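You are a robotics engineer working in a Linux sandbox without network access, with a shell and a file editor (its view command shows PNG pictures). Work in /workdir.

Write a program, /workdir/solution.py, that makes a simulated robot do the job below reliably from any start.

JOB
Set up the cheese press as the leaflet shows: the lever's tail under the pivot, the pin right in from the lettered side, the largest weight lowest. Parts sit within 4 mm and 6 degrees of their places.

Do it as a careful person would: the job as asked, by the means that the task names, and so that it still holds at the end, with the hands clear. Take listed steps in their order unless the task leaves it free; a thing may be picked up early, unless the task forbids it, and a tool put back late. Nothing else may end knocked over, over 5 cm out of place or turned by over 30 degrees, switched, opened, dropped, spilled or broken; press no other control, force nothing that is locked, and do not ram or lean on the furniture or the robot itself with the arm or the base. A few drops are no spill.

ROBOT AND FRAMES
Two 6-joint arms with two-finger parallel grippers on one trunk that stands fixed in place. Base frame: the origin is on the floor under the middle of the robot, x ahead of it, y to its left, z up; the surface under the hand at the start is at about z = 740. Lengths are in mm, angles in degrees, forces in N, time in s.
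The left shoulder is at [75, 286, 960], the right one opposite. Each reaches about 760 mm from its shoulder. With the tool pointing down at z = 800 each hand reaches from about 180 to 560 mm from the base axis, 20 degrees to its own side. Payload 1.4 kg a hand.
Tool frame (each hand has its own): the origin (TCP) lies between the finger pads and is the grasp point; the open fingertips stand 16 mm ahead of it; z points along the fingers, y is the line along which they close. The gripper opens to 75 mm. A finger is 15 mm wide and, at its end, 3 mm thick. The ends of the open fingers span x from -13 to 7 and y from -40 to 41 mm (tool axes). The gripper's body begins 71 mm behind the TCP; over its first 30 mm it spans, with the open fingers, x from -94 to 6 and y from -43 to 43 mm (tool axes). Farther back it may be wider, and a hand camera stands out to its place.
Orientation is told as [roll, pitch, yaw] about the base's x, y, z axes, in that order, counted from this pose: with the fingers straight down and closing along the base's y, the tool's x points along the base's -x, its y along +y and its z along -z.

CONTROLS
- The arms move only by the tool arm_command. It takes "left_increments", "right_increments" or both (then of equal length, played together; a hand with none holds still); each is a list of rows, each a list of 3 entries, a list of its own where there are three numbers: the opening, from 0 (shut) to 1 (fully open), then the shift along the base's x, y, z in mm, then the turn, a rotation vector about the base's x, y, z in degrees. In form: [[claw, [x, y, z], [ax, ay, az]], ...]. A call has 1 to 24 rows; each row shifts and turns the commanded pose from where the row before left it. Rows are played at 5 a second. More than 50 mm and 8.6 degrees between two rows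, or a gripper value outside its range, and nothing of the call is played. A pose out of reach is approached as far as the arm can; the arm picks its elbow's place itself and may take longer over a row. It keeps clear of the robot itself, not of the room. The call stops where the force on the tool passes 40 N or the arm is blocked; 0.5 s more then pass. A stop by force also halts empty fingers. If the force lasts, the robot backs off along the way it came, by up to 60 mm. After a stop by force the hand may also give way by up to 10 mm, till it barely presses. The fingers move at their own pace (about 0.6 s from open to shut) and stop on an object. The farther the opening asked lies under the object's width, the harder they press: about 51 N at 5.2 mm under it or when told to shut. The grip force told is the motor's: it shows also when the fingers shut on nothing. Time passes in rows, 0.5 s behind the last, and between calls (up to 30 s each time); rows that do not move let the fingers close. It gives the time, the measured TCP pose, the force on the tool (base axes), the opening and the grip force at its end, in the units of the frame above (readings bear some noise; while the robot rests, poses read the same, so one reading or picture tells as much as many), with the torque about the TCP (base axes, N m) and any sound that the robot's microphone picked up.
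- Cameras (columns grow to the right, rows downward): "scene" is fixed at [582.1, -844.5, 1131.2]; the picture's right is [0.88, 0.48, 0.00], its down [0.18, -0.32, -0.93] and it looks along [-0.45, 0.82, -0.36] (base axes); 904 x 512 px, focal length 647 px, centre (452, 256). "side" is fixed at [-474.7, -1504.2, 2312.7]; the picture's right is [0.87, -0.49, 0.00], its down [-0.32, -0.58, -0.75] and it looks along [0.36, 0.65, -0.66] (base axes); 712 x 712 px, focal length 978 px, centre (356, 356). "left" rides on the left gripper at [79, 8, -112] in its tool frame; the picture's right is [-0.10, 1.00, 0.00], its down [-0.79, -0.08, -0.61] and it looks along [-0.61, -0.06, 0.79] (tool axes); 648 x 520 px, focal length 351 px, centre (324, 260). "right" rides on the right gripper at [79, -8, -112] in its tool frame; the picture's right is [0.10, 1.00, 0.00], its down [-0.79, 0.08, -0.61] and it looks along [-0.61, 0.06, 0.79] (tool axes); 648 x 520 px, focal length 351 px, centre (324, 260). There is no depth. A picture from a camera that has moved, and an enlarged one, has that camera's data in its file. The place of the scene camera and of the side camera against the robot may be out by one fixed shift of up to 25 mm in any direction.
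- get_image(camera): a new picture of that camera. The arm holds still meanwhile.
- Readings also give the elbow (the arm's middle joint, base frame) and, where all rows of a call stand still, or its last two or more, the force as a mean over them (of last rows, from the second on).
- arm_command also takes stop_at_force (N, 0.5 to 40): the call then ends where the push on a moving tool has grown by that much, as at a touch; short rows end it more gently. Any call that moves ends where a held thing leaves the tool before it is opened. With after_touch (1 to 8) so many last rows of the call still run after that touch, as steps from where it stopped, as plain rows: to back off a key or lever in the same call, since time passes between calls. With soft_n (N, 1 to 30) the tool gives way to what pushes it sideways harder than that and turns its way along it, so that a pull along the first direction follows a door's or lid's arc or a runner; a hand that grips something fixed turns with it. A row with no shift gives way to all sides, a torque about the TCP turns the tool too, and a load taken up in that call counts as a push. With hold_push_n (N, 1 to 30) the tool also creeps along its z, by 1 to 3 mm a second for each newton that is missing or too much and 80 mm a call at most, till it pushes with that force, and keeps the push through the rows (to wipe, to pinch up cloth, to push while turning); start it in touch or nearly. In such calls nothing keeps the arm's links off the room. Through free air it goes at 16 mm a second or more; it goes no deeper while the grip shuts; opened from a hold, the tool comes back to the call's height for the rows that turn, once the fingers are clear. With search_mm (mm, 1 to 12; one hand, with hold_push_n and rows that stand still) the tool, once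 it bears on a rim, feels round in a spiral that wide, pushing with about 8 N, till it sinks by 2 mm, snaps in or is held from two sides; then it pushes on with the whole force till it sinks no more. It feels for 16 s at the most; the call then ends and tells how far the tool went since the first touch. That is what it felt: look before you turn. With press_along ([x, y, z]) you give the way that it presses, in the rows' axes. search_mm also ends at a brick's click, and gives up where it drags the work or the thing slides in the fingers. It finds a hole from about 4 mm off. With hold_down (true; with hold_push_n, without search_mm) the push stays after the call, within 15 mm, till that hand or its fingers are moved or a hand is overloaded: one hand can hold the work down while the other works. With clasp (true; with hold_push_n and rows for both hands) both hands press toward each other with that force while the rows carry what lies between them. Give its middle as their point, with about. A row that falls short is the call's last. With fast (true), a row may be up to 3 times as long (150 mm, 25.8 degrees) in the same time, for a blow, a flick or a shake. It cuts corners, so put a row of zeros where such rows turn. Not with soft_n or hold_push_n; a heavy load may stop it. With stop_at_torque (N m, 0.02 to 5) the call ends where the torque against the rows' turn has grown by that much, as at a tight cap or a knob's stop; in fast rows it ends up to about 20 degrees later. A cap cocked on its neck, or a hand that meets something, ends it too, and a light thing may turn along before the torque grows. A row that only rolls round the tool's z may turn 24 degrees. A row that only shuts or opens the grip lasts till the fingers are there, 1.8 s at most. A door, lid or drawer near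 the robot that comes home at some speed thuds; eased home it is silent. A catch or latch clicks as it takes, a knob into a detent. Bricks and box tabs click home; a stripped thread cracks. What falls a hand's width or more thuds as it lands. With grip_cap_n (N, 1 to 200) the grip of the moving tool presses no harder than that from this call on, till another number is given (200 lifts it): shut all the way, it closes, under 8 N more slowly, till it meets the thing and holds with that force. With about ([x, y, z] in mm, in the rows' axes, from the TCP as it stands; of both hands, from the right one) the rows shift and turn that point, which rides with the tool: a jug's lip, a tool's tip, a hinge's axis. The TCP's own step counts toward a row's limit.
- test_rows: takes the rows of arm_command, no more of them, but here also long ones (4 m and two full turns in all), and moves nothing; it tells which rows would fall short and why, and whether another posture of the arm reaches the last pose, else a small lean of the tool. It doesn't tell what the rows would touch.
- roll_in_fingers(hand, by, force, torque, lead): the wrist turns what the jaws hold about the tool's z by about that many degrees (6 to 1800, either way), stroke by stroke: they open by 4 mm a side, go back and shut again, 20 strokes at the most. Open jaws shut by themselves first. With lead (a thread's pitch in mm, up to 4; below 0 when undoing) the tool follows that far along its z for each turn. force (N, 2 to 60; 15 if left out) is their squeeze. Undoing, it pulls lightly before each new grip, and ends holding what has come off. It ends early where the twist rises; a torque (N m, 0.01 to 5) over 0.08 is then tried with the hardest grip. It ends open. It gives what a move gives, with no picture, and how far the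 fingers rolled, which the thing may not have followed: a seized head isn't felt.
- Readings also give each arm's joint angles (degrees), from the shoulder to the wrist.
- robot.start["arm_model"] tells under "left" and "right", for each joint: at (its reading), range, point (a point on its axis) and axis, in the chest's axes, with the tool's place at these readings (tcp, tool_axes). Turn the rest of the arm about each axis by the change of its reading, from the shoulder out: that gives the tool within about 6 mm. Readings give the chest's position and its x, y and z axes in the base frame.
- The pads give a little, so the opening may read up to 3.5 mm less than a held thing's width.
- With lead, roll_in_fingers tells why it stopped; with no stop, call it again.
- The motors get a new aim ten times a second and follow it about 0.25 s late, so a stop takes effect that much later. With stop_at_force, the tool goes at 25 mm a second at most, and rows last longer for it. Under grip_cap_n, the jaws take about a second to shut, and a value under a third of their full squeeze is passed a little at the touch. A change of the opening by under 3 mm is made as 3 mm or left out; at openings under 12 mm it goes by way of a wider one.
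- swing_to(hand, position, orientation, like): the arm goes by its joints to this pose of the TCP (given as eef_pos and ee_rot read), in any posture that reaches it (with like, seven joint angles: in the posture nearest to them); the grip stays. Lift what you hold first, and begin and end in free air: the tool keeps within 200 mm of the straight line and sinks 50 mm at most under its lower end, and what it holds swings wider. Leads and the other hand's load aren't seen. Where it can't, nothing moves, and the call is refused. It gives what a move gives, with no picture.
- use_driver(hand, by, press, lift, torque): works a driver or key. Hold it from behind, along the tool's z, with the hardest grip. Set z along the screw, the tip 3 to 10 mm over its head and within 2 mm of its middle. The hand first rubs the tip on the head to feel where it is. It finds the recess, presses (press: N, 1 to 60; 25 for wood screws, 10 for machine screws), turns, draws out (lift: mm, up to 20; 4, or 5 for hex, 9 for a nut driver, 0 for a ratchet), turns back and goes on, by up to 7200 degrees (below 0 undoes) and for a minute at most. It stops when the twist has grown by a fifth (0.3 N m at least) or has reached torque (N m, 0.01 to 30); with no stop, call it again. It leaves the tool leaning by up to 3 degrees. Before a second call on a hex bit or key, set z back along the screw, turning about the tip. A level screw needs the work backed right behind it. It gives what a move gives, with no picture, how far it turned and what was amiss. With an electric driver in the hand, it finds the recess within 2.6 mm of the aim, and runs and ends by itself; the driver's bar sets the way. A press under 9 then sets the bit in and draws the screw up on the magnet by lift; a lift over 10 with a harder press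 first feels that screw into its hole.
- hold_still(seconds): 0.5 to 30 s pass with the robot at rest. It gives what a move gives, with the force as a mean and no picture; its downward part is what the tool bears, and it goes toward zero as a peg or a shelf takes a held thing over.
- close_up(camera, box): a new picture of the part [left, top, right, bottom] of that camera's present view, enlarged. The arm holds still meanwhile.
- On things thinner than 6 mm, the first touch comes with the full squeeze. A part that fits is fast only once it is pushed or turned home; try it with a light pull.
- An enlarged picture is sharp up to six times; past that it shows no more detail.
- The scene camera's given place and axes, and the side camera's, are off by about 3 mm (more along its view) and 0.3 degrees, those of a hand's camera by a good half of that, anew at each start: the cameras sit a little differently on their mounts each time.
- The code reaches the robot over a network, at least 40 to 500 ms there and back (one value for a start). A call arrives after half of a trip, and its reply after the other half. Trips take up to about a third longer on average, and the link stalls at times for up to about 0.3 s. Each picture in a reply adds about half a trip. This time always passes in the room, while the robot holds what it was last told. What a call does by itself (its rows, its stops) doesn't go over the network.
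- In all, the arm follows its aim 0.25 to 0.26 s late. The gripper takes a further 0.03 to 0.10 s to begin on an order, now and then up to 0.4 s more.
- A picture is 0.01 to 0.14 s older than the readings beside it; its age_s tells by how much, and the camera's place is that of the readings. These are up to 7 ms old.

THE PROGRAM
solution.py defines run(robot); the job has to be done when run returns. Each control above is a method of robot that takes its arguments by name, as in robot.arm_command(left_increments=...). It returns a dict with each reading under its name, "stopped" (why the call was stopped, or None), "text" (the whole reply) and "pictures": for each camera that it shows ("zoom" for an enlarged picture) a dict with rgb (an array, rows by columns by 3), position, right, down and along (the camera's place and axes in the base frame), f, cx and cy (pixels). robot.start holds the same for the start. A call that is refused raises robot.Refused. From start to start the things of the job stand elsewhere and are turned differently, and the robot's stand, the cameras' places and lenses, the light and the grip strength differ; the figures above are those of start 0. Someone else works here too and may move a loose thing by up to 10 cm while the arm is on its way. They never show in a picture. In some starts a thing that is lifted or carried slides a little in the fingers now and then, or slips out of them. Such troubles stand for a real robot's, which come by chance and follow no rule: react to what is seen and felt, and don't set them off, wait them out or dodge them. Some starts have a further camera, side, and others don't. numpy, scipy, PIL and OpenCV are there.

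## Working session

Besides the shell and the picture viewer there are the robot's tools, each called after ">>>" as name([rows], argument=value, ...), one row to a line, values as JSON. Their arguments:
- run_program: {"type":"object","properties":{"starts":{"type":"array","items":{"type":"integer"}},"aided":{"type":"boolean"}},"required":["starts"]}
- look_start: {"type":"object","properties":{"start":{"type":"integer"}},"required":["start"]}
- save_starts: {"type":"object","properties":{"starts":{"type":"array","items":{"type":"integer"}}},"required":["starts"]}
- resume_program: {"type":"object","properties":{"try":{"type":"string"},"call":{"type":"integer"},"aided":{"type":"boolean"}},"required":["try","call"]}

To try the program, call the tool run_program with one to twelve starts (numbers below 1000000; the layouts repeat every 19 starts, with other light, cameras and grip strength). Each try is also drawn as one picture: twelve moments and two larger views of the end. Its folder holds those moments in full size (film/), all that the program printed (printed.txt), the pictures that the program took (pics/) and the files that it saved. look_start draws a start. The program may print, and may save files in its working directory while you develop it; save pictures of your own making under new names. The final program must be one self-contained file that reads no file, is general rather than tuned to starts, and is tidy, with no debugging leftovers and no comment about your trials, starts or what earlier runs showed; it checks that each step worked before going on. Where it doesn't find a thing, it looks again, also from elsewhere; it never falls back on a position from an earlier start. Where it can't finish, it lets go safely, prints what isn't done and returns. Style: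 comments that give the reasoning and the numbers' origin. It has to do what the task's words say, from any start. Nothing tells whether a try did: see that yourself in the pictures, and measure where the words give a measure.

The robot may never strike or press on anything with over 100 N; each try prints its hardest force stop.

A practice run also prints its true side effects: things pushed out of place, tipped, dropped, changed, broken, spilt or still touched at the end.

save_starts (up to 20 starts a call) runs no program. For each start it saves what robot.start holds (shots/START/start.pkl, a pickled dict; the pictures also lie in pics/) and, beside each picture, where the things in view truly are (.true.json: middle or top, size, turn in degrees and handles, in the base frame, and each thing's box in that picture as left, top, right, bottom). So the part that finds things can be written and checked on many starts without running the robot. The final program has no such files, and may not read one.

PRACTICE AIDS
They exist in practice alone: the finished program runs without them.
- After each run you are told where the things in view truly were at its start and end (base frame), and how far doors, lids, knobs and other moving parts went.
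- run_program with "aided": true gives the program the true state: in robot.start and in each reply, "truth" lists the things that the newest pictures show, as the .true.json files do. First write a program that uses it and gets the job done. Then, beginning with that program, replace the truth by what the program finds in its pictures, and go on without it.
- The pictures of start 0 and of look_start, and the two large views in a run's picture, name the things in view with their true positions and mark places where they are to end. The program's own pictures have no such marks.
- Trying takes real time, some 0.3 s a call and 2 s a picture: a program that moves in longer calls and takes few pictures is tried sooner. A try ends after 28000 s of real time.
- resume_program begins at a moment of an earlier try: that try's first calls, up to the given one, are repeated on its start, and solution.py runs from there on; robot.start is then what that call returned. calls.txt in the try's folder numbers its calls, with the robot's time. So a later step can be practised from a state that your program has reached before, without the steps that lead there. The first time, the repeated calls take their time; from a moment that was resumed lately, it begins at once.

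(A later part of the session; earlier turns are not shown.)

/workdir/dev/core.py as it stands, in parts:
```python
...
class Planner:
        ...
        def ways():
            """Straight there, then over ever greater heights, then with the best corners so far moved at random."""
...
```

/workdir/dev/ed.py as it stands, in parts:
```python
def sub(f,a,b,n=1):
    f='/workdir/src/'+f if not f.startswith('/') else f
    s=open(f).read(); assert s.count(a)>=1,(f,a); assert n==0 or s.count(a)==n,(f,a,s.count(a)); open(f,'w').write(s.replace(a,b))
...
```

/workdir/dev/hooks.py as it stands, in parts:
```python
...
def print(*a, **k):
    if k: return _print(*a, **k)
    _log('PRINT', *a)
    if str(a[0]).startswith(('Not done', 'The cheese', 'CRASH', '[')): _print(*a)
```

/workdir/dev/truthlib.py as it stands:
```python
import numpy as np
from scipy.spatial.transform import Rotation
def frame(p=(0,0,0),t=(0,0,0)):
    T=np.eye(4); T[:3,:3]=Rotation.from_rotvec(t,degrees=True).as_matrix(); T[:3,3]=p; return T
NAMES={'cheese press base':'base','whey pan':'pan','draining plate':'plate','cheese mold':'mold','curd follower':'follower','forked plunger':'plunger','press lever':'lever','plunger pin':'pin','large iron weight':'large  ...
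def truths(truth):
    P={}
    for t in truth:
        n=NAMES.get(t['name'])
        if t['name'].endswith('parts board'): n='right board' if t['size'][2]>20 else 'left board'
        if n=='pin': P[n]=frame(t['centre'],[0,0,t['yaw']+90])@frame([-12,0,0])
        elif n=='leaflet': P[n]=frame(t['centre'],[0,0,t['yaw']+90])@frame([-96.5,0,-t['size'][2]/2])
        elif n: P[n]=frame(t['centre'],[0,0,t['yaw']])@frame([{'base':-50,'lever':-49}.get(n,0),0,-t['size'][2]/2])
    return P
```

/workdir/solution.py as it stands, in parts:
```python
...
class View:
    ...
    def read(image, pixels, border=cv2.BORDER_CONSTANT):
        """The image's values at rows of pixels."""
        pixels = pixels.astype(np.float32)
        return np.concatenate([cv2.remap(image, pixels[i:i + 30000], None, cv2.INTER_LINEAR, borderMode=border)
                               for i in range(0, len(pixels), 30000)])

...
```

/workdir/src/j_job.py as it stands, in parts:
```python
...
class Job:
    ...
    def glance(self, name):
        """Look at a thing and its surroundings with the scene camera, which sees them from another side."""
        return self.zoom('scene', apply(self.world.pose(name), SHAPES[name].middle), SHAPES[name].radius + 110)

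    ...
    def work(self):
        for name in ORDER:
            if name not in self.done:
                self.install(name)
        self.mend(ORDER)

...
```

```bash
cd /workdir; cat src/j_job.py | sed -n 330,570p
```

```text
                if tight[index]:
                    aside = ORIGIN
                else:
                    self.freed()
                if tight[index + 1:index + 3] == [False, True]:
                    self.glance(name)
                index += 1
                continue
            self.jams[name] += 1
            if self.jams[name] == last_jam:
                raise Failure(f'the {name} does not go in')
            aside, gate = spiral(), max(i for i in range(1, index + 1) if not tight[i])
            first = max(gate - 2, 1, *(i + 1 for i in range(gate) if tight[i]))
            self.retreat(name, route, index, first)
            index = first

    # The steps with one part

    def take(self, name, whim):
        """Go to a part, steering by sight, and grip it."""
        world, self.part = self.world, name
        plan = self.planner.choose(name, whim=whim)
        grip, opening = plan.grip, opening_to_take(plan.grip.width)
        world.relabel(name, plan.likeness)
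        self.go_to(plan.hand, backed(world.pose(name) @ grip.pose, HOVER), opening)
        try:
            for distance, down in ((22, False), (0, False), (0, True), (0, True)):
                if not self.sees(name) and not down:     # between the fingers it may well be hidden
                    self.lose(name, 'is not where it was')
                tool = backed(world.pose(name) @ grip.pose, distance)
                if norm(world.pose(self.hand)[:3, 3] - tool[:3, 3]) < 1.5:
                    break
                self.close = True
                self.arm.glide(tool)
            width = self.arm.grip(0)
            if abs(width - grip.width + 1) > 5:
                self.arm.grip(opening)
                raise Failure(f'the fingers missed the {name}')
        except Failure:
            if not self.station(name):      # the outline may have caught on the edge of something beside it
                world.loosen(name, spread(8, 3))
            raise
        self.held, self.arm.gripped, self.lead = grip, width, ORIGIN
        world.attach(name, self.hand)
        world.loosen(name, spread([1, 1.5, 1], [2.5, 2, 2.5]), PAD)

    def bring(self, name, home):
        """Carry the held part to its place, or to where it is to be put down, and let go."""
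        world = self.world
        self.held = grip = self.held._replace(pose=world.relative(self.hand, name)[0])
        plan = self.planner.choose(name, (self.hand, grip), home)

        def route():
            return route_home(world, name, plan.pose) if plan.home else route_down(plan.pose)

        if plan.home:
            # Before going down to the press, see that nobody has moved it.
            self.go_to(self.hand, self.tool_for(name, route()[0].pose), grip.width, 110)
            if not self.seen(self.watch(name), 'base', spread(3, 1)) and not self.seen(self.glance('base'), 'base', spread(3, 1)):
                self.lose('base', 'has moved')
        self.go_to(self.hand, self.tool_for(name, route()[0].pose), grip.width)
        self.close, self.lead = True, ORIGIN
        self.watch(name, point=route()[0].point)
        if plan.home and name == 'pin' and self.mends and fault(world, 'lever') > 1.6:
            # Only now is the lever seen from its side.  The pin would miss its hole, and has to wait.
            self.back_off(name)
            return self.bring(name, home=False)
        self.feed(name, route)
        self.let_go(name, SUPPORTS[name] if plan.home else None)

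    def push_on(self, name):
        """Lead home a held part that is in the press already, after easing it back if it is free to go."""
        self.watch(name, touch=True)
        index, route = self.station(name), partial(route_home, self.world, name, turn_now(self.world, name))
        if trapped(self.world, name):
            last = len(route()) - 1
            if name == 'lever':
                self.retreat(name, route, last, last - 1)
                self.reach(name, lambda: route()[last - 1])
                self.freed()
            self.feed(name, route, last)
        elif index:
            self.retreat(name, route, index, index - 1)
            self.feed(name, route, max(index - 1, 1))
        else:
            return
        self.let_go(name, SUPPORTS[name])

    def let_go(self, name, support):
        self.relax()
        width, self.held = self.held.width, None
        self.world.attach(name, support)
        fallen = name in FALLS and tilt_of(self.world.pose(name)) > 45      # then it has no flat foot, and settles
        self.world.loosen(name, spread(4, 6) if fallen else spread(0.8, 1.5))
        self.arm.grip(opening_to_leave(width))
        if support:
            self.shake(name)

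    def rise(self, name):
        """Raise the hand as far as it reaches.  A held part that stands by the beam, or under it, is drawn out first."""
        world = self.world
        if self.held:
            out = BEAM + self.planner.WIDE - apply(inv(world.chest) @ world.pose(name), SHAPES[name].skin)[:, 0].min()
            if out > 5:     # under the beam, the lever has only 10 mm of room over it
                self.arm.glide(frame([out, 0, 6]) @ world.pose(self.hand))
        tools = np.array([backed(world.pose(self.hand), height) for height in (HOVER, 30, 15, 0)])
        self.arm.glide(tools[np.isfinite(self.planner.strain(self.hand, tools)[0]).argmax()])

    def back_off(self, name):
        """Bring the hand into free air, with the part if it holds it, and see where the part is."""
        world = self.world
        if self.held and not self.arm.holds():
            self.held, self.arm.gripped = None, 0.0
            world.attach(name, None)
            self.lost.add(name)
        if not self.close:
            return
        if self.held and trapped(world, name):
            self.let_go(name, SUPPORTS[name])
        if self.held and self.station(name):
            self.retreat(name, partial(route_home, world, name, turn_now(world, name)), self.station(name) + 1, 1)
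        self.close = False
        if world.pose(self.hand)[2, 3] < self.CLEAR:
            self.rise(name)
        if self.held:
            self.watch(name)
        elif name not in self.lost:
            near = self.seen(self.look(name), name)
            if not self.seen(self.glance(name), name, spread(0, 0) if near else spread(6, 8)) and not near:
                self.lose(name, 'is not where it was left')
            if name in ('pin', 'lever') and trapped(world, 'lever'):    # moving the lever works the pin out
                self.gauge_pin()

    def gauge_pin(self):
        """How deep the pin sits shows only from across it, which is not how the hand that brought it sees it."""
        vantage = self.planner.vantage(self.hand)
        if vantage:
            self.go_to(*vantage, 38)
            self.world.loosen('pin', spread(2.5 * Y, 0))
            self.look()
            self.zoom(self.hand, self.world.pose('pin')[:3, 3], 50)

    def install(self, name, limit=1.0):
        """Take a part to its place.  Whatever goes wrong, go on from what is then seen and felt.

        The limit of its fault is well within the job's, and widens a little each time that it is pushed on.
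        """
        world, self.part, troubles, pushes, fits = self.world, name, 0, 0, 0
        for _ in range(3 * self.TROUBLES):
            try:
                self.back_off(self.part)
                for thing in ('base', name):
                    if thing in self.lost:
                        self.locate(thing)
                if self.held:
                    fits += 1
                    self.bring(self.part, home=fits < 3)
                elif fault(world, name) < limit + 0.1 * pushes:
                    return self.accept(name)
                else:
                    if not self.station(name):
                        self.mend(ORDER[:ORDER.index(name)])
                    fits = 0
                    self.take(name, whim=max(0, pushes + troubles / 2 - 1.5))
                    if self.station(name) or trapped(world, name):
                        pushes += 1
                        self.push_on(name)
            except Failure as trouble:
                troubles, self.close, self.lead = troubles + 1, True, ORIGIN
                print(f'{name}: {trouble}')
            if max(troubles, pushes) > self.TROUBLES:
                break
        raise Failure(f'the {name} would not go to its place')

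    def mend(self, parts):
        """Put right what later steps have pushed out of line; if that fails, it is not tried again.

        A pinned plunger is moved by way of the lever.  Moving the pin or the lever may upset the other, so both
        are checked twice.  Under the weights they are only moved if they come near the job's limit itself.
        """
        limit = 1.9 if 'large weight' in self.done else 1.3
        for part in ('pin', 'lever') * 2 if trapped(self.world, 'lever') else ('plunger', 'lever'):
            if part in parts and self.mends and (part in self.lost or fault(self.world, part) > limit):
                mends, self.mends = self.mends, 0
                self.install(part, limit - 0.15)
                self.mends = mends - 1

    def accept(self, name):
        """A part in the stack stands level on the one below and within its gap, which sharpens the belief."""
        world = self.world
        world.attach(name, SUPPORTS[name])
        if name in STACK:
            below, height, _, gap = STACK[name]
            rise = height - (STACK[below][1] if below in STACK else 0)
            seat = frame(rise * Z, yaw_of(world.mean[name]) * Z)
            world.constrain(name, below, seat, [0.6 * gap, 0.6 * gap, 0.3], [0.3, 0.3, 90])
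        if name not in self.done:
            self.done.append(name)

    def work(self):
        for name in ORDER:
            if name not in self.done:
                self.install(name)
        self.mend(ORDER)

    def withdraw(self):
        """Put down a part that is still held, if need be on what lies under it, and bring the hands clear."""
        for attempt in range(4):
            try:
                if self.held and attempt > 1:
                    self.arm.lower()
                    self.let_go(self.part, None)
                self.back_off(self.part)
                if self.held:
                    self.bring(self.part, home=False)
                    self.back_off(self.part)
                for hand in HANDS:
                    self.park(hand)
                return
            except Failure as trouble:
                print(f'Clearing the hands: {trouble}')

    def undone(self):
        """The parts that a last look does not find in their places."""
        if self.done:
            self.glance('mold' if 'mold' in self.done else 'base')
        return [name for name in ORDER if name not in self.done or name in self.lost or fault(self.world, name) > 2]


def run(robot):
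    job = Job(robot)
    try:
        job.survey()
        job.work()
    except Failure as trouble:
        print(f'Giving up: {trouble}')
    job.withdraw()
    undone = job.undone()
    print(f'Not done: {", ".join(undone)}' if undone else 'The cheese press is set up.')
```

```bash
cd /workdir; cat build.py; cat dev/replay.py; cat dev/hooks.py | head -120; ls runs | tail -30
```

```text
import glob,sys
"""python3 build.py [extra.py ...] : joins src/*.py (and extras) into solution.py and dev/core.py"""
src=''.join(open(f).read() for f in sorted(glob.glob('/workdir/src/*.py')))
open('/workdir/dev/core.py','w').write(src)
open('/workdir/solution.py','w').write((src+''.join('\n\n'+open(f).read() for f in sys.argv[1:])).rstrip()+'\n')
"""replay.py RUN_startN : offline survey from the recorded replies (timing, memory, accuracy)"""
from dv import *
import resource
np.set_printoptions(suppress=True,precision=1,linewidth=200)
class Replay:
    class Refused(Exception): pass
    def __init__(s,run):
        s.R=[]
        with open(f'/workdir/runs/{run}/rec.pkl','rb') as f:
            while sum(r[0]=='pic' for r in s.R)<9: s.R.append(pickle.load(f))
        s.start=s.R[0][1]; s.pics=[i for i,r in enumerate(s.R) if r[0]=='pic']; s.k=0
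    def arm_command(s,**kw):
        i=s.pics[min(s.k,8)]
        return next(r for r in s.R[i::-1] if r[0]=='call')[3]
    def get_image(s,camera):
        r=s.R[s.pics[s.k]]; s.k+=1; p=dict(r[3]); p['rgb']=cv2.imdecode(p['rgb'],-1); s.T=r[4]
        return {'pictures':{camera:p}}
if __name__=='__main__':
    r=Replay(sys.argv[1]); j=Job(r); j.go_to=lambda hand,*a,**k: j.world.assume(j.world.posture_of(r.arm_command())); j.park=lambda h: j.world.assume(j.world.posture_of(r.arm_command()))
    t=time.process_time(); j.survey(); w=j.world
    print('cpu %.0f s'%(time.process_time()-t),'peak MB',resource.getrusage(resource.RUSAGE_SELF).ru_maxrss//1024,'lost',j.lost)
    for n in w.things():
        if n in r.T and n!='base': print(n,(w.relative(n,'base')[0]-inv(r.T['base'])@r.T[n])[:3,3],end='; ')
# ---- development hooks (not part of the final program)
import pickle as _pk, time as _tm, sys as _sy
_sy.path.insert(0, '/workdir/dev')
from truthlib import truths as _truths
np.set_printoptions(suppress=True, precision=1, linewidth=200)
_LIMIT, _SECONDS = 260, 5000
_LOG = open('log.txt', 'w'); _REC = open('rec.pkl', 'wb'); _T0 = _tm.time(); _S = {'t': 0, 'n': 0, 'truth': {}, 'pic': None, 'calls': 0}
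def _log(*a): print('%4.0f %5.1f c%d' % (_tm.time() - _T0, _S['t'], _S['calls']), *a, file=_LOG, flush=True)
def _rec(*a): _pk.dump(a, _REC); _REC.flush()
class _Robot:
    def __init__(s, r, start=None): s.r = r; s.start = start or r.start; s.Refused = r.Refused; _rec('start', {k: v for k, v in s.start.items()})
    def __getattr__(s, k):
        def call(**kw):
            rep = getattr(s.r, k)(**kw); _S['t'] = rep.get('t', _S['t']); _S['calls'] += 1
            if 'truth' in rep: _S['truth'].update(_truths(rep['truth']))
            if rep.get('pictures'):
                p = dict(list(rep['pictures'].values())[0]); p['rgb'] = cv2.imencode('.png', p['rgb'])[1]; _S['n'] += 1
                _rec('pic', _S['n'], kw, p, dict(_S['truth']))
            else:
                _rec('call', k, kw, {a: b for a, b in rep.items() if a not in ('pictures', 'truth')})
                if rep['stopped'] or any('out of reach' in a for a in rep): _log('STOP', rep['stopped'], [(a, rep[a]) for a in rep if 'reach' in a or 'eef_pos' in a or 'wrist_force' in a])
            _S['rep'] = rep if not rep.get('pictures') else _S.get('rep')
            return rep
        return call
def _state(w): return {k: getattr(w, k) for k in ('mean', 'parent', 'slot', 'cov', 'posture')}
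def _wrap(cls, name, before=None, after=None):
    f = getattr(cls, name)
    def g(s, *a, **k):
        x = before(s, *a, **k) if before else None
        try: r = f(s, *a, **k)
        except Failure as e: _log('FAIL in', name, e); raise
        if after: after(s, r, x, *a, **k)
        return r
    setattr(cls, name, g)
def _short(n): return n.split()[0][:5] + ('B' if 'board' in n else '')
def _fits(r): return ' '.join(f"{_short(n)}:{f.quality:.2f}{'' if f.taken else '!'}" for n, f in r.items())
_wrap(Job, 'look', lambda s, *a: _rec('state', _S['n'] + 1, _state(s.world), a), lambda s, r, x, *a: _log('look#%d' % _S['n'], s.hand[0], _fits(r)))
_wrap(Job, 'zoom', lambda s, *a: _rec('state', _S['n'] + 1, _state(s.world), a), lambda s, r, x, *a: _log('zoom#%d' % _S['n'], a[0][0], _fits(r)))
_wrap(Job, 'glance', None, lambda s, r, x, n: _log('   glanced', _vs(s, n)))
_wrap(Job, 'seen', None, lambda s, r, x, fits, n, *a: None if n in fits and fits[n].taken else _log('   wide', n, '%.1f' % np.sqrt(a[0][0, 0] if a else 36), r))
def _vs(s, name):
    T = _S['truth']
    if name not in T or 'base' not in T or 'base' not in s.world.mean: return ''
    t, e = (inv(T['base']) @ T[name])[:3, 3] - [0, 0, .5], s.world.relative(name, 'base')[0][:3, 3]
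    return 'true %s est-true %s' % (t, e - t)
def _after_step(s, r, x, name, stop, **k):
    _S['steps'] = _S.get('steps', 0) + 1
    if _S['steps'] > _LIMIT or _tm.time() - _T0 > _SECONDS: raise SystemError('dev limit')
    _log('   step', 'b' if 'least' in k else 'T' if stop.tight else 'f', 'was', x[:3], 'miss', s.miss(name, stop), 'ex %.1f' % s.excess(name, stop), 'lead', s.lead, _vs(s, name), 'F', _S['rep'].get(s.hand + '_wrist_force'))
_wrap(Job, 'step', lambda s, name, stop, **k: s.miss(name, stop), _after_step)
_wrap(Arm, 'grip', None, lambda s, r, x, o: _log(' grip', o, '->', r))
_wrap(Planner, 'choose', None, lambda s, p, x, n, *a, **k: _log('PLAN', n, p.hand, 'cost %.1f' % p.cost, 'home' if p.home else 'down %s' % p.pose[:3, 3], 'pad', apply(p.grip.pose, PAD), 'lean %.0f' % np.degrees(np.arcsin(-p.grip.pose[2, 0]))))
_wrap(Planner, 'way', None, None)
_wrap(World, 'find', None, lambda s, r, x, n, *a, **k: _log('find', n, r, (s.pose(n)[:3, 3], 'tilt %.0f' % tilt_of(s.pose(n))) if r else '', _S['truth'][n][:3, 3] if n in _S['truth'] else ''))
_wrap(Job, 'take', lambda s, n, **k: _log('== take', n), None)
_wrap(Job, 'locate', lambda s, n, **k: _log('== locate', n), None)
_wrap(Job, 'back_off', None, None)
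_wrap(Job, 'push_on', lambda s, n: _log('== push', n, s.station(n)), lambda s, r, x, n: _log('   LEFT', n, _vs(s, n)))
_wrap(Job, 'retreat', lambda s, n, r, *a: _log('   retreat', *a), None)
_wrap(Job, 'undone', None, lambda s, r, x: [_log('FINAL', n, _vs(s, n)) for n in s.done] + [_log('UNDONE', r)])
_wrap(Job, 'bring', lambda s, n, **k: _log('== bring', n), lambda s, r, x, n, **k: _log('   LEFT', n, _vs(s, n)))
_wrap(Job, 'accept', lambda s, n: _log('   HOME', n, _vs(s, n), 'turn', rotvec(s.world.relative(n, 'base')[0])), None)
_run = run
def run(robot):
    try: _run(_Robot(robot))
    except Exception:
        import traceback; _log('CRASH', traceback.format_exc()); print('CRASH')
    finally: _log('END')

def _restore(robot):
    """dev only: rebuild the Job from an earlier try's record (dev/res.txt lists: run call)"""
    def records(run):
        out = []
        with open(f'/workdir/runs/{run}/rec.pkl', 'rb') as f:
            while True:
                try: out.append(_pk.load(f))
                except (EOFError, _pk.UnpicklingError): return out
    best = None
    for line in open('/workdir/dev/res.txt'):
        run, call = line.split()[:2]; call = int(call); R = records(run); start = R[0][1]
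        n = start.get('_calls', 0); state = rep = None; T = {}; pics = start.get('_pics', 0)
        for r in R:
            if r[0] in ('call', 'pic'):
                if n == call: break
                n += 1
                if r[0] == 'call': rep = r[3]
                else: T = r[4]; pics = r[1]
            if r[0] == 'state': state = r[2]
        if state is None: state = next(r[2] for r in R if r[0] == 'state')
        rests = start.get('_rests') or {k: next(r[2] for r in R if r[0] == 'state')['mean'][k] for k in RESTS}
        d = abs(rep['t'] - robot.start.get('t', rep['t'])) + sum(norm(np.subtract(rep[k], robot.start[k])) for k in ('left_eef_pos', 'right_eef_pos'))
        if best is None or d < best[0]: best = d, run, call, start, state, rep, T, pics, rests, line.split()[2:]
    d, run, call, start, state, rep, T, pics, rests, words = best
    now = robot.start; start = dict(start, _calls=call, _pics=pics, _rests=rests); _S.update(calls=call, n=pics, truth=dict(T), rep=rep)
    job = Job(_Robot(robot, start)); w = job.world; job.planner.fixtures += [(RESTS[k], p) for k, p in rests.items()]; vars(w).update(copy.deepcopy(state)); w.assume(w.posture_of(now))
    job.done = list(ORDER[:[n.split()[0] for n in ORDER].index(words[0])])
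    for name in job.done: w.attach(name, SUPPORTS[name])
    job.hand = max(HANDS, key=lambda h: norm(w.pose(h)[:3, 3] - job.lookout(h, *job.PARKING)[:3, 3])); job.parked = HANDS.keys() - {job.hand}
    for h in HANDS: job.arms[h].opening = now[h + '_opening']
    _log('RESUMED', run, call, 'mismatch %.1f' % d, job.hand, job.done)
    return job
def run(robot):
    try:
        if 'arm_model' in robot.start and robot.start['t'] < 1: _run(_Robot(robot))
        else: _go(_restore(robot))
    except Exception:
        import traceback; _log('CRASH', traceback.format_exc()); print('CRASH')
    finally: _log('END')
def _go(job): job.work(); job.withdraw(); print(job.undone())
_fault = fault
def fault(world, name):
    r = _fault(world, name)
    if 0.8 < r < 8:
        stop = route_home(world, name)[-1]; pose = inv(stop.pose @ frame((stop.slack @ abs(stop.out) - 1.3) * stop.out)) @ world.pose(name)
        _log('   fault', name, '%.2f' % r, apply(pose, stop.point) - stop.point, rotvec(pose))
    return r
_print = print
def print(*a, **k):
    if k: return _print(*a, **k)
    _log('PRINT', *a)
035_start1024
035_start1025
035_start2014
035_start2016
035_start2017
035_start2019
035_start2025
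036_start0
036_start1007
036_start2014
036_start209
036_start3002
036_start3021
036_start304
036_start3040
037_start2014
037_start3009
037_start3012
038_start1007
038_start2014
038_start3040
038_start3044
038_start3047
038_start3048
038_start3050
038_start3051
038_start3052
038_start3056
038_start3057
038_start3058
```

```bash
cd /workdir; sed -n 1,40p src/a_geometry.py; cat src/i_arm.py; sed -n 118,203p src/d_view.py
```

```text
"""Set up the lever cheese press in the order of its leaflet.

Every thing has a solid model.  One Kalman filter holds the poses of the things and the errors of
both arms, and corrects them from the edges in each picture.  Grips and ways are searched with the
arm's kinematics and the same models.  Lengths are in mm, angles in degrees; a pose is a 4 x 4 matrix.
"""
import copy
from collections import Counter, namedtuple
from contextlib import suppress
from functools import cached_property, lru_cache, partial

import cv2
import numpy as np
from scipy.linalg import block_diag
from scipy.spatial import ConvexHull
from scipy.spatial.transform import Rotation

X, Y, Z = np.eye(3)
ORIGIN = np.zeros(3)
HANDS = {'left': 1, 'right': -1}    # with the sign of their side's y
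TABLE = 740.0                       # height of the table top, from the task
DOWN = np.diag([-1.0, 1.0, -1.0])   # tool axes at roll = pitch = yaw = 0, from the task


class Failure(Exception):
    """A step did not work."""


# ---------------------------------------------------------------------------------------- geometry

def rot(vector):
    return Rotation.from_rotvec(vector, degrees=True).as_matrix()


def rotvec(pose):
    return Rotation.from_matrix(pose[..., :3, :3]).as_rotvec(degrees=True)


def frame(place=(0, 0, 0), turn=(0, 0, 0)):
    """Pose from a place and a rotation vector (or a matrix that is nearly a rotation)."""
# ------------------------------------------------------------------------------------------ motion

class Arm:
    """Moves one arm.

    The tool rests some millimetres off its aim and strays by about half a millimetre with each move.
    So every move is a change from the present readings, and a fine one is repeated until it is good.
    """
    QUICK, GENTLE = 34.0, 6.0   # greatest steps of a row, in mm; 5.5 mm count as a degree, as in a row's limits

    def __init__(self, robot, world, hand):
        self.robot, self.world, self.hand = robot, world, hand
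        self.opening = 75.0     # what the fingers are told
        self.gripped = 0.0      # what they read when they took hold of a part
        self.force = ORIGIN     # on the tool, as last read

    def gap(self):
        return self.world.posture[self.hand][1]

    def holds(self):
        """Whether the fingers still stand about as far apart as when they took hold."""
        return self.gap() > 0.8 * self.gripped - 1.5

    def send(self, steps, **options):
        rows = [[self.opening / 75, step[:3].tolist(), step[3:].tolist()] for step in np.array(steps)]
        try:
            reply = self.robot.arm_command(**{self.hand + '_increments': rows}, **options)
        except self.robot.Refused as refusal:
            raise Failure(f'the {self.hand} arm refuses to move ({refusal})')
        short = any('out of reach' in key for key in reply)
        if short:
            self.recall(reply)
        self.world.assume(self.world.posture_of(reply))
        self.force = np.array(reply[self.hand + '_wrist_force'])
        if short or reply['stopped']:
            raise Failure(f"the {self.hand} arm stopped short ({reply['stopped'] or 'out of reach'})")
        if not self.holds():
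            raise Failure(f'the {self.hand} hand has lost its hold')

    def recall(self, reply):
        """Bring an aim that is out of reach back to the tool; otherwise each later call would end at its first row."""
        place, turn, joints = (list(reply[self.hand + key]) for key in ('_eef_pos', '_ee_rot', '_joint angles'))
        try:
            reply.update(self.robot.swing_to(hand=self.hand, position=place, orientation=turn, like=joints))
        except self.robot.Refused as refusal:
            print(f'The {self.hand} arm stays at its limit: {refusal}')

    def follow(self, legs, pace):
        """Go along lines of joint readings, easing in and out of each, and let the arm come to rest."""
        def steps_of(joints):
            tools = self.world.chains[self.hand].tool(joints)
            return np.array([difference(a, b) for a, b in zip(tools, tools[1:])])

        calls = [[]]
        for leg in legs:
            steps = steps_of(leg)
            rows = np.pi / 2 * len(steps) * max(norm(steps[:, :3]).max(), 5.5 * norm(steps[:, 3:]).max()) / pace
            pieces = int(rows // 19) + 1    # a call has 24 rows at the most
            eased = (1 - np.cos(np.linspace(0, np.pi, int(rows / pieces) + 3))) / 2
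            for piece in range(pieces if rows > 0.01 else 0):
                shares = (piece + eased) / pieces * len(steps)
                if len(calls[-1]) + len(eased) > 22:
                    calls.append([])
                calls[-1].extend(steps_of(np.transpose([np.interp(shares, range(len(leg)), joint) for joint in leg.T])))
        calls[-1].extend(np.zeros((2, 6)))
        for steps in calls:
            self.send(steps)

    def travel(self, way):
        self.follow([np.linspace(a, b, 5) for a, b in zip(way, way[1:])], self.QUICK)

    def glide(self, tool):
        """Move the tool gently in a straight line, as far as the joints allow."""
        chain = self.world.chains[self.hand]
        line = np.array([between(self.world.pose(self.hand), tool, share) for share in np.linspace(0, 1, 7)])
        self.follow([self.world.joints_for(self.hand, line)[0].clip(chain.low + 1, chain.high - 1)], self.GENTLE)

    def lower(self):
        """Go straight down until what is held touches something."""
        with suppress(Failure):
            self.send([np.r_[-15 * Z, ORIGIN]] * 24, stop_at_force=10)

    def grip(self, opening):
        """Move the fingers; gives the opening that they come to."""
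        self.opening, self.gripped = opening, 0.0
        self.send(np.zeros((4, 6)))
        return self.gap()


        blur = 2 ** (round(2 * np.log2(max(blur, 1))) / 2)      # in half octaves, so that fields can be reused
        field, weights = self.view.read(self.view.field(blur), pixels), self.weights / self.weights.sum()
        if mask is None:
            return field.reshape(len(pixels), -1) @ (self.doubled * weights[:, None]).ravel()
        seen = self.view.read(mask, pixels)
        return (np.einsum('pnk,nk->pn', field, self.doubled) * seen) @ weights / np.sqrt(np.maximum(seen @ weights, 0.2))


class Fit:
    """A thing's pose in camera axes, fitted to a picture from a guess with a covariance."""
    LEAST = 40      # pixels of edge that a fit needs
    POINTS = 8      # and points on them: more than the six values of a pose

    def __init__(self, view, name, guess, cov, solids):
        self.view, self.name, self.solids = view, name, solids
        self.pose, self.quality = guess, 0.0
        self.shape = solids_shape(name, view)
        if self.search(cov) and self.refine(guess, np.linalg.inv(cov)):
            self.judge()

    def trace(self, count):
        self.outline = Outline(self.view, self.shape, self.pose, self.solids, count)
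        self.length, self.share = self.outline.length, self.outline.share
        return self.length > self.LEAST and len(self.outline.points) >= self.POINTS

    def search(self, cov):
        """Try poses at random, then ever closer round the best ones in an ever sharper picture."""
        if not self.trace(300):
            return False
        view, outline, random = self.view, self.outline, np.random.default_rng(0)
        root = np.linalg.cholesky(cov)
        _, spreads, axes = np.linalg.svd(outline.normal_slopes() @ root, full_matrices=False)
        spreads, root = spreads / np.sqrt(len(outline.points)), root @ axes.T
        skin = thinned(outline.skin, 30)
        points = np.vstack([outline.points, skin])
        pixels, slopes = view.project(points), (outline.slopes(points) @ root).reshape(-1, len(spreads))
        blur, n = np.clip(spreads[0] / 2.5, 1.4, 8), len(outline.points)
        tries = 1.4 * random.normal(size=(int(np.clip(150 * np.prod(1 + spreads / blur), 400, 5000)), len(spreads)))
        for blur in np.maximum(blur / 1.6 ** np.arange(2 + int(np.log(blur / 1.4) / np.log(1.6))), 1.4):
            moved = pixels + (tries @ slopes.T).reshape(len(tries), -1, 2)
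            score = outline.edge_score(moved[:, :n], blur) - 0.004 * (tries ** 2).sum(1)
            if len(skin):
                score += 0.2 * view.read(view.colour(self.name), moved[:, n:]).mean(1)
            best = tries[np.argsort(-score)[:25]]
            jitter = random.normal(size=(24, *best.shape)) * np.minimum(0.6, 0.5 * blur / (spreads + 1e-9))
            tries = np.vstack([best, *(best + jitter)])
        self.pose = nudged(self.pose, root @ best[0])
        return True

    def refine(self, guess, stiffness):
        """Pull the outline onto the nearest edges; keep the equations for the filter."""
        for reach in (4, 3, 2.5, 2.5):
            if not self.trace(500):
                return False
            outline = self.outline
            # Edges are found to half a pixel, and the models are true to 0.25 mm.
            noise = np.hypot(0.5, 0.25 * self.view.focal / np.median(outline.points[:, 2]))
            reach *= max(1, noise / 0.8)
            offsets, clear = self.view.edge_near(self.view.project(outline.points), outline.normals, reach)
            weights = outline.weights * clear / (1 + (2.5 * offsets / reach) ** 2) ** 2
            # Neighbours along an edge err alike, so all points together count as 40 at the most.
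            weights = np.sqrt(weights / (1 + weights.sum() / 40))[:, None] / noise
            rows = np.linalg.qr(weights * np.c_[outline.normal_slopes(), offsets], mode='r')
            self.slopes, self.offsets, self.at = rows[:6, :6], rows[:6, 6], self.pose
            pull = self.slopes.T @ self.offsets - stiffness @ difference(guess, self.pose)
            self.pose = nudged(self.pose, np.linalg.solve(self.slopes.T @ self.slopes + stiffness, pull))
        self.met = clear * np.exp(-(offsets / (2 * noise)) ** 2)
        return True

    def judge(self):
        view, outline = self.view, self.outline
        self.edges = np.average(self.met, weights=outline.weights)
        self.aligned = outline.edge_score(view.project(outline.points)[None], 1.4)[0]
        self.colour = view.read(view.colour(self.name), view.project(outline.skin)[None]).mean() if len(outline.skin) > 4 else 0.5
        self.quality = (self.edges + self.aligned) / 2 * min(1, 0.6 + self.colour)

    def telling(self):
        """The lever's bar fits anywhere along itself and either way round; only its spike and its ends tell."""
        across = self.outline.across
        return self.name != 'lever' or across.sum() * self.outline.spacing > 100 and self.met @ across > 0.45 * across.sum()


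def solids_shape(name, view):
    return hand_shape(view.posture[name][1]) if name in HANDS else SHAPES[name]
```

```bash
cd /workdir/dev; cat ed.py; cat > e6.py <<'EOF'
from ed import *
sub('a_geometry', '''    """A step did not work."""
''', '''    """A step did not work."""


# A picture that shows next to nothing of a thing can make its fit degenerate, which numpy reports in these ways.
SETBACKS = (Failure, ValueError, ArithmeticError)
''')
sub('j_job', '''            except Failure as trouble:
                troubles, self.close''', '''            except SETBACKS as trouble:
                troubles, self.close''')
sub('j_job', '''            except Failure as trouble:
                print(f'Clearing''', '''            except SETBACKS as trouble:
                print(f'Clearing''')
sub('j_job', '''    except Failure as trouble:
        print(f'Giving up''', '''    except SETBACKS as trouble:
        print(f'Giving up''')
EOF
PYTHONPATH=. python3 e6.py; cd ..; grep -n SETBACKS src/*.py; python3 build.py; cd dev; OMP_NUM_THREADS=1 PYTHONPATH=. python3 replay.py 038_start2014
```

```text
def sub(f,a,b,n=1):
    f='/workdir/src/'+f if not f.startswith('/') else f
    s=open(f).read(); assert s.count(a)>=1,(f,a); assert n==0 or s.count(a)==n,(f,a,s.count(a)); open(f,'w').write(s.replace(a,b))
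def cut(f,a,b,new):
    f='/workdir/src/'+f if not f.startswith('/') else f
    s=open(f).read(); i=s.index(a); j=s.index(b,i+1) if b else len(s); open(f,'w').write(s[:i]+new+s[j:])Traceback (most recent call last):
  File "/workdir/dev/e6.py", line 2, in <module>
    sub('a_geometry', '''    """A step did not work."""
    ~~~^^^^^^^^^^^^^^^^^^^^^^^^^^^^^^^^^^^^^^^^^^^^^^^^
    ''', '''    """A step did not work."""
    ^^^^^^^^^^^^^^^^^^^^^^^^^^^^^^^^^^^^^^
    ...<3 lines>...
    SETBACKS = (Failure, ValueError, ArithmeticError)
    ^^^^^^^^^^^^^^^^^^^^^^^^^^^^^^^^^^^^^^^^^^^^^^^^^
    ''')
    ^^^^
  File "/workdir/dev/ed.py", line 3, in sub
    s=open(f).read(); assert s.count(a)>=1,(f,a); assert n==0 or s.count(a)==n,(f,a,s.count(a)); open(f,'w').write(s.replace(a,b))
      ~~~~^^^
FileNotFoundError: [Errno 2] No such file or directory: '/workdir/src/a_geometry'
Traceback (most recent call last):
  File "/workdir/dev/replay.py", line 2, in <module>
    from dv import *
  File "/workdir/dev/dv.py", line 1, in <module>
    from core import *
  File "/workdir/dev/core.py", line 12, in <module>
    import cv2
ModuleNotFoundError: No module named 'cv2'
```

```bash
cd /workdir/dev; echo "PP=$PYTHONPATH"; sed -i "s/'a_geometry'/'a_geometry.py'/; s/'j_job'/'j_job.py'/" e6.py; python3 e6.py; cd ..; grep -n SETBACKS src/*.py; python3 build.py; cd dev; OMP_NUM_THREADS=1 python3 replay.py 038_start2014
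```

```text
src/a_geometry.py:30:SETBACKS = (Failure, ValueError, ArithmeticError)
src/j_job.py:497:            except SETBACKS as trouble:
src/j_job.py:549:            except SETBACKS as trouble:
src/j_job.py:564:    except SETBACKS as trouble:
cpu 100 s peak MB 288 lost set()
mold [-0.5  1.8  0.9]; follower [-1.7  0.8 -0.3]; pan [-0.2 -1.6 -0.3]; plate [ 0.2 -1.2 -1.9]; lever [ 1.2 -3.2  1.2]; right board [-1.   0.9 -0.7]; left board [ 0.3 -1.2 -1.7]; leaflet [-0.  -0.5 -0.7]; large weight [-1.8  1.4 -0.4]; medium weight [-2.   1.2 -0.7]; small weight [-2.7 -3.1  0.4]; pin [-1.3  1.6  0.6]; plunger [-1.1  0.6  0.1]; 
```

```bash
cd /workdir/dev; cat > e7.py <<'EOF'
from ed import *
sub('j_job.py', '''        if self.done:
            self.glance('mold' if 'mold' in self.done else 'base')
''', '''        if self.done:
            with suppress(*SETBACKS):
                self.glance('mold' if 'mold' in self.done else 'base')
''')
EOF
python3 e7.py; cd ..; rm -rf src_bak16; cp -r src src_bak16; python3 build.py dev/hooks.py; python3 -c "import ast;ast.parse(open('solution.py').read());print('ok')"
```

```text
ok
```

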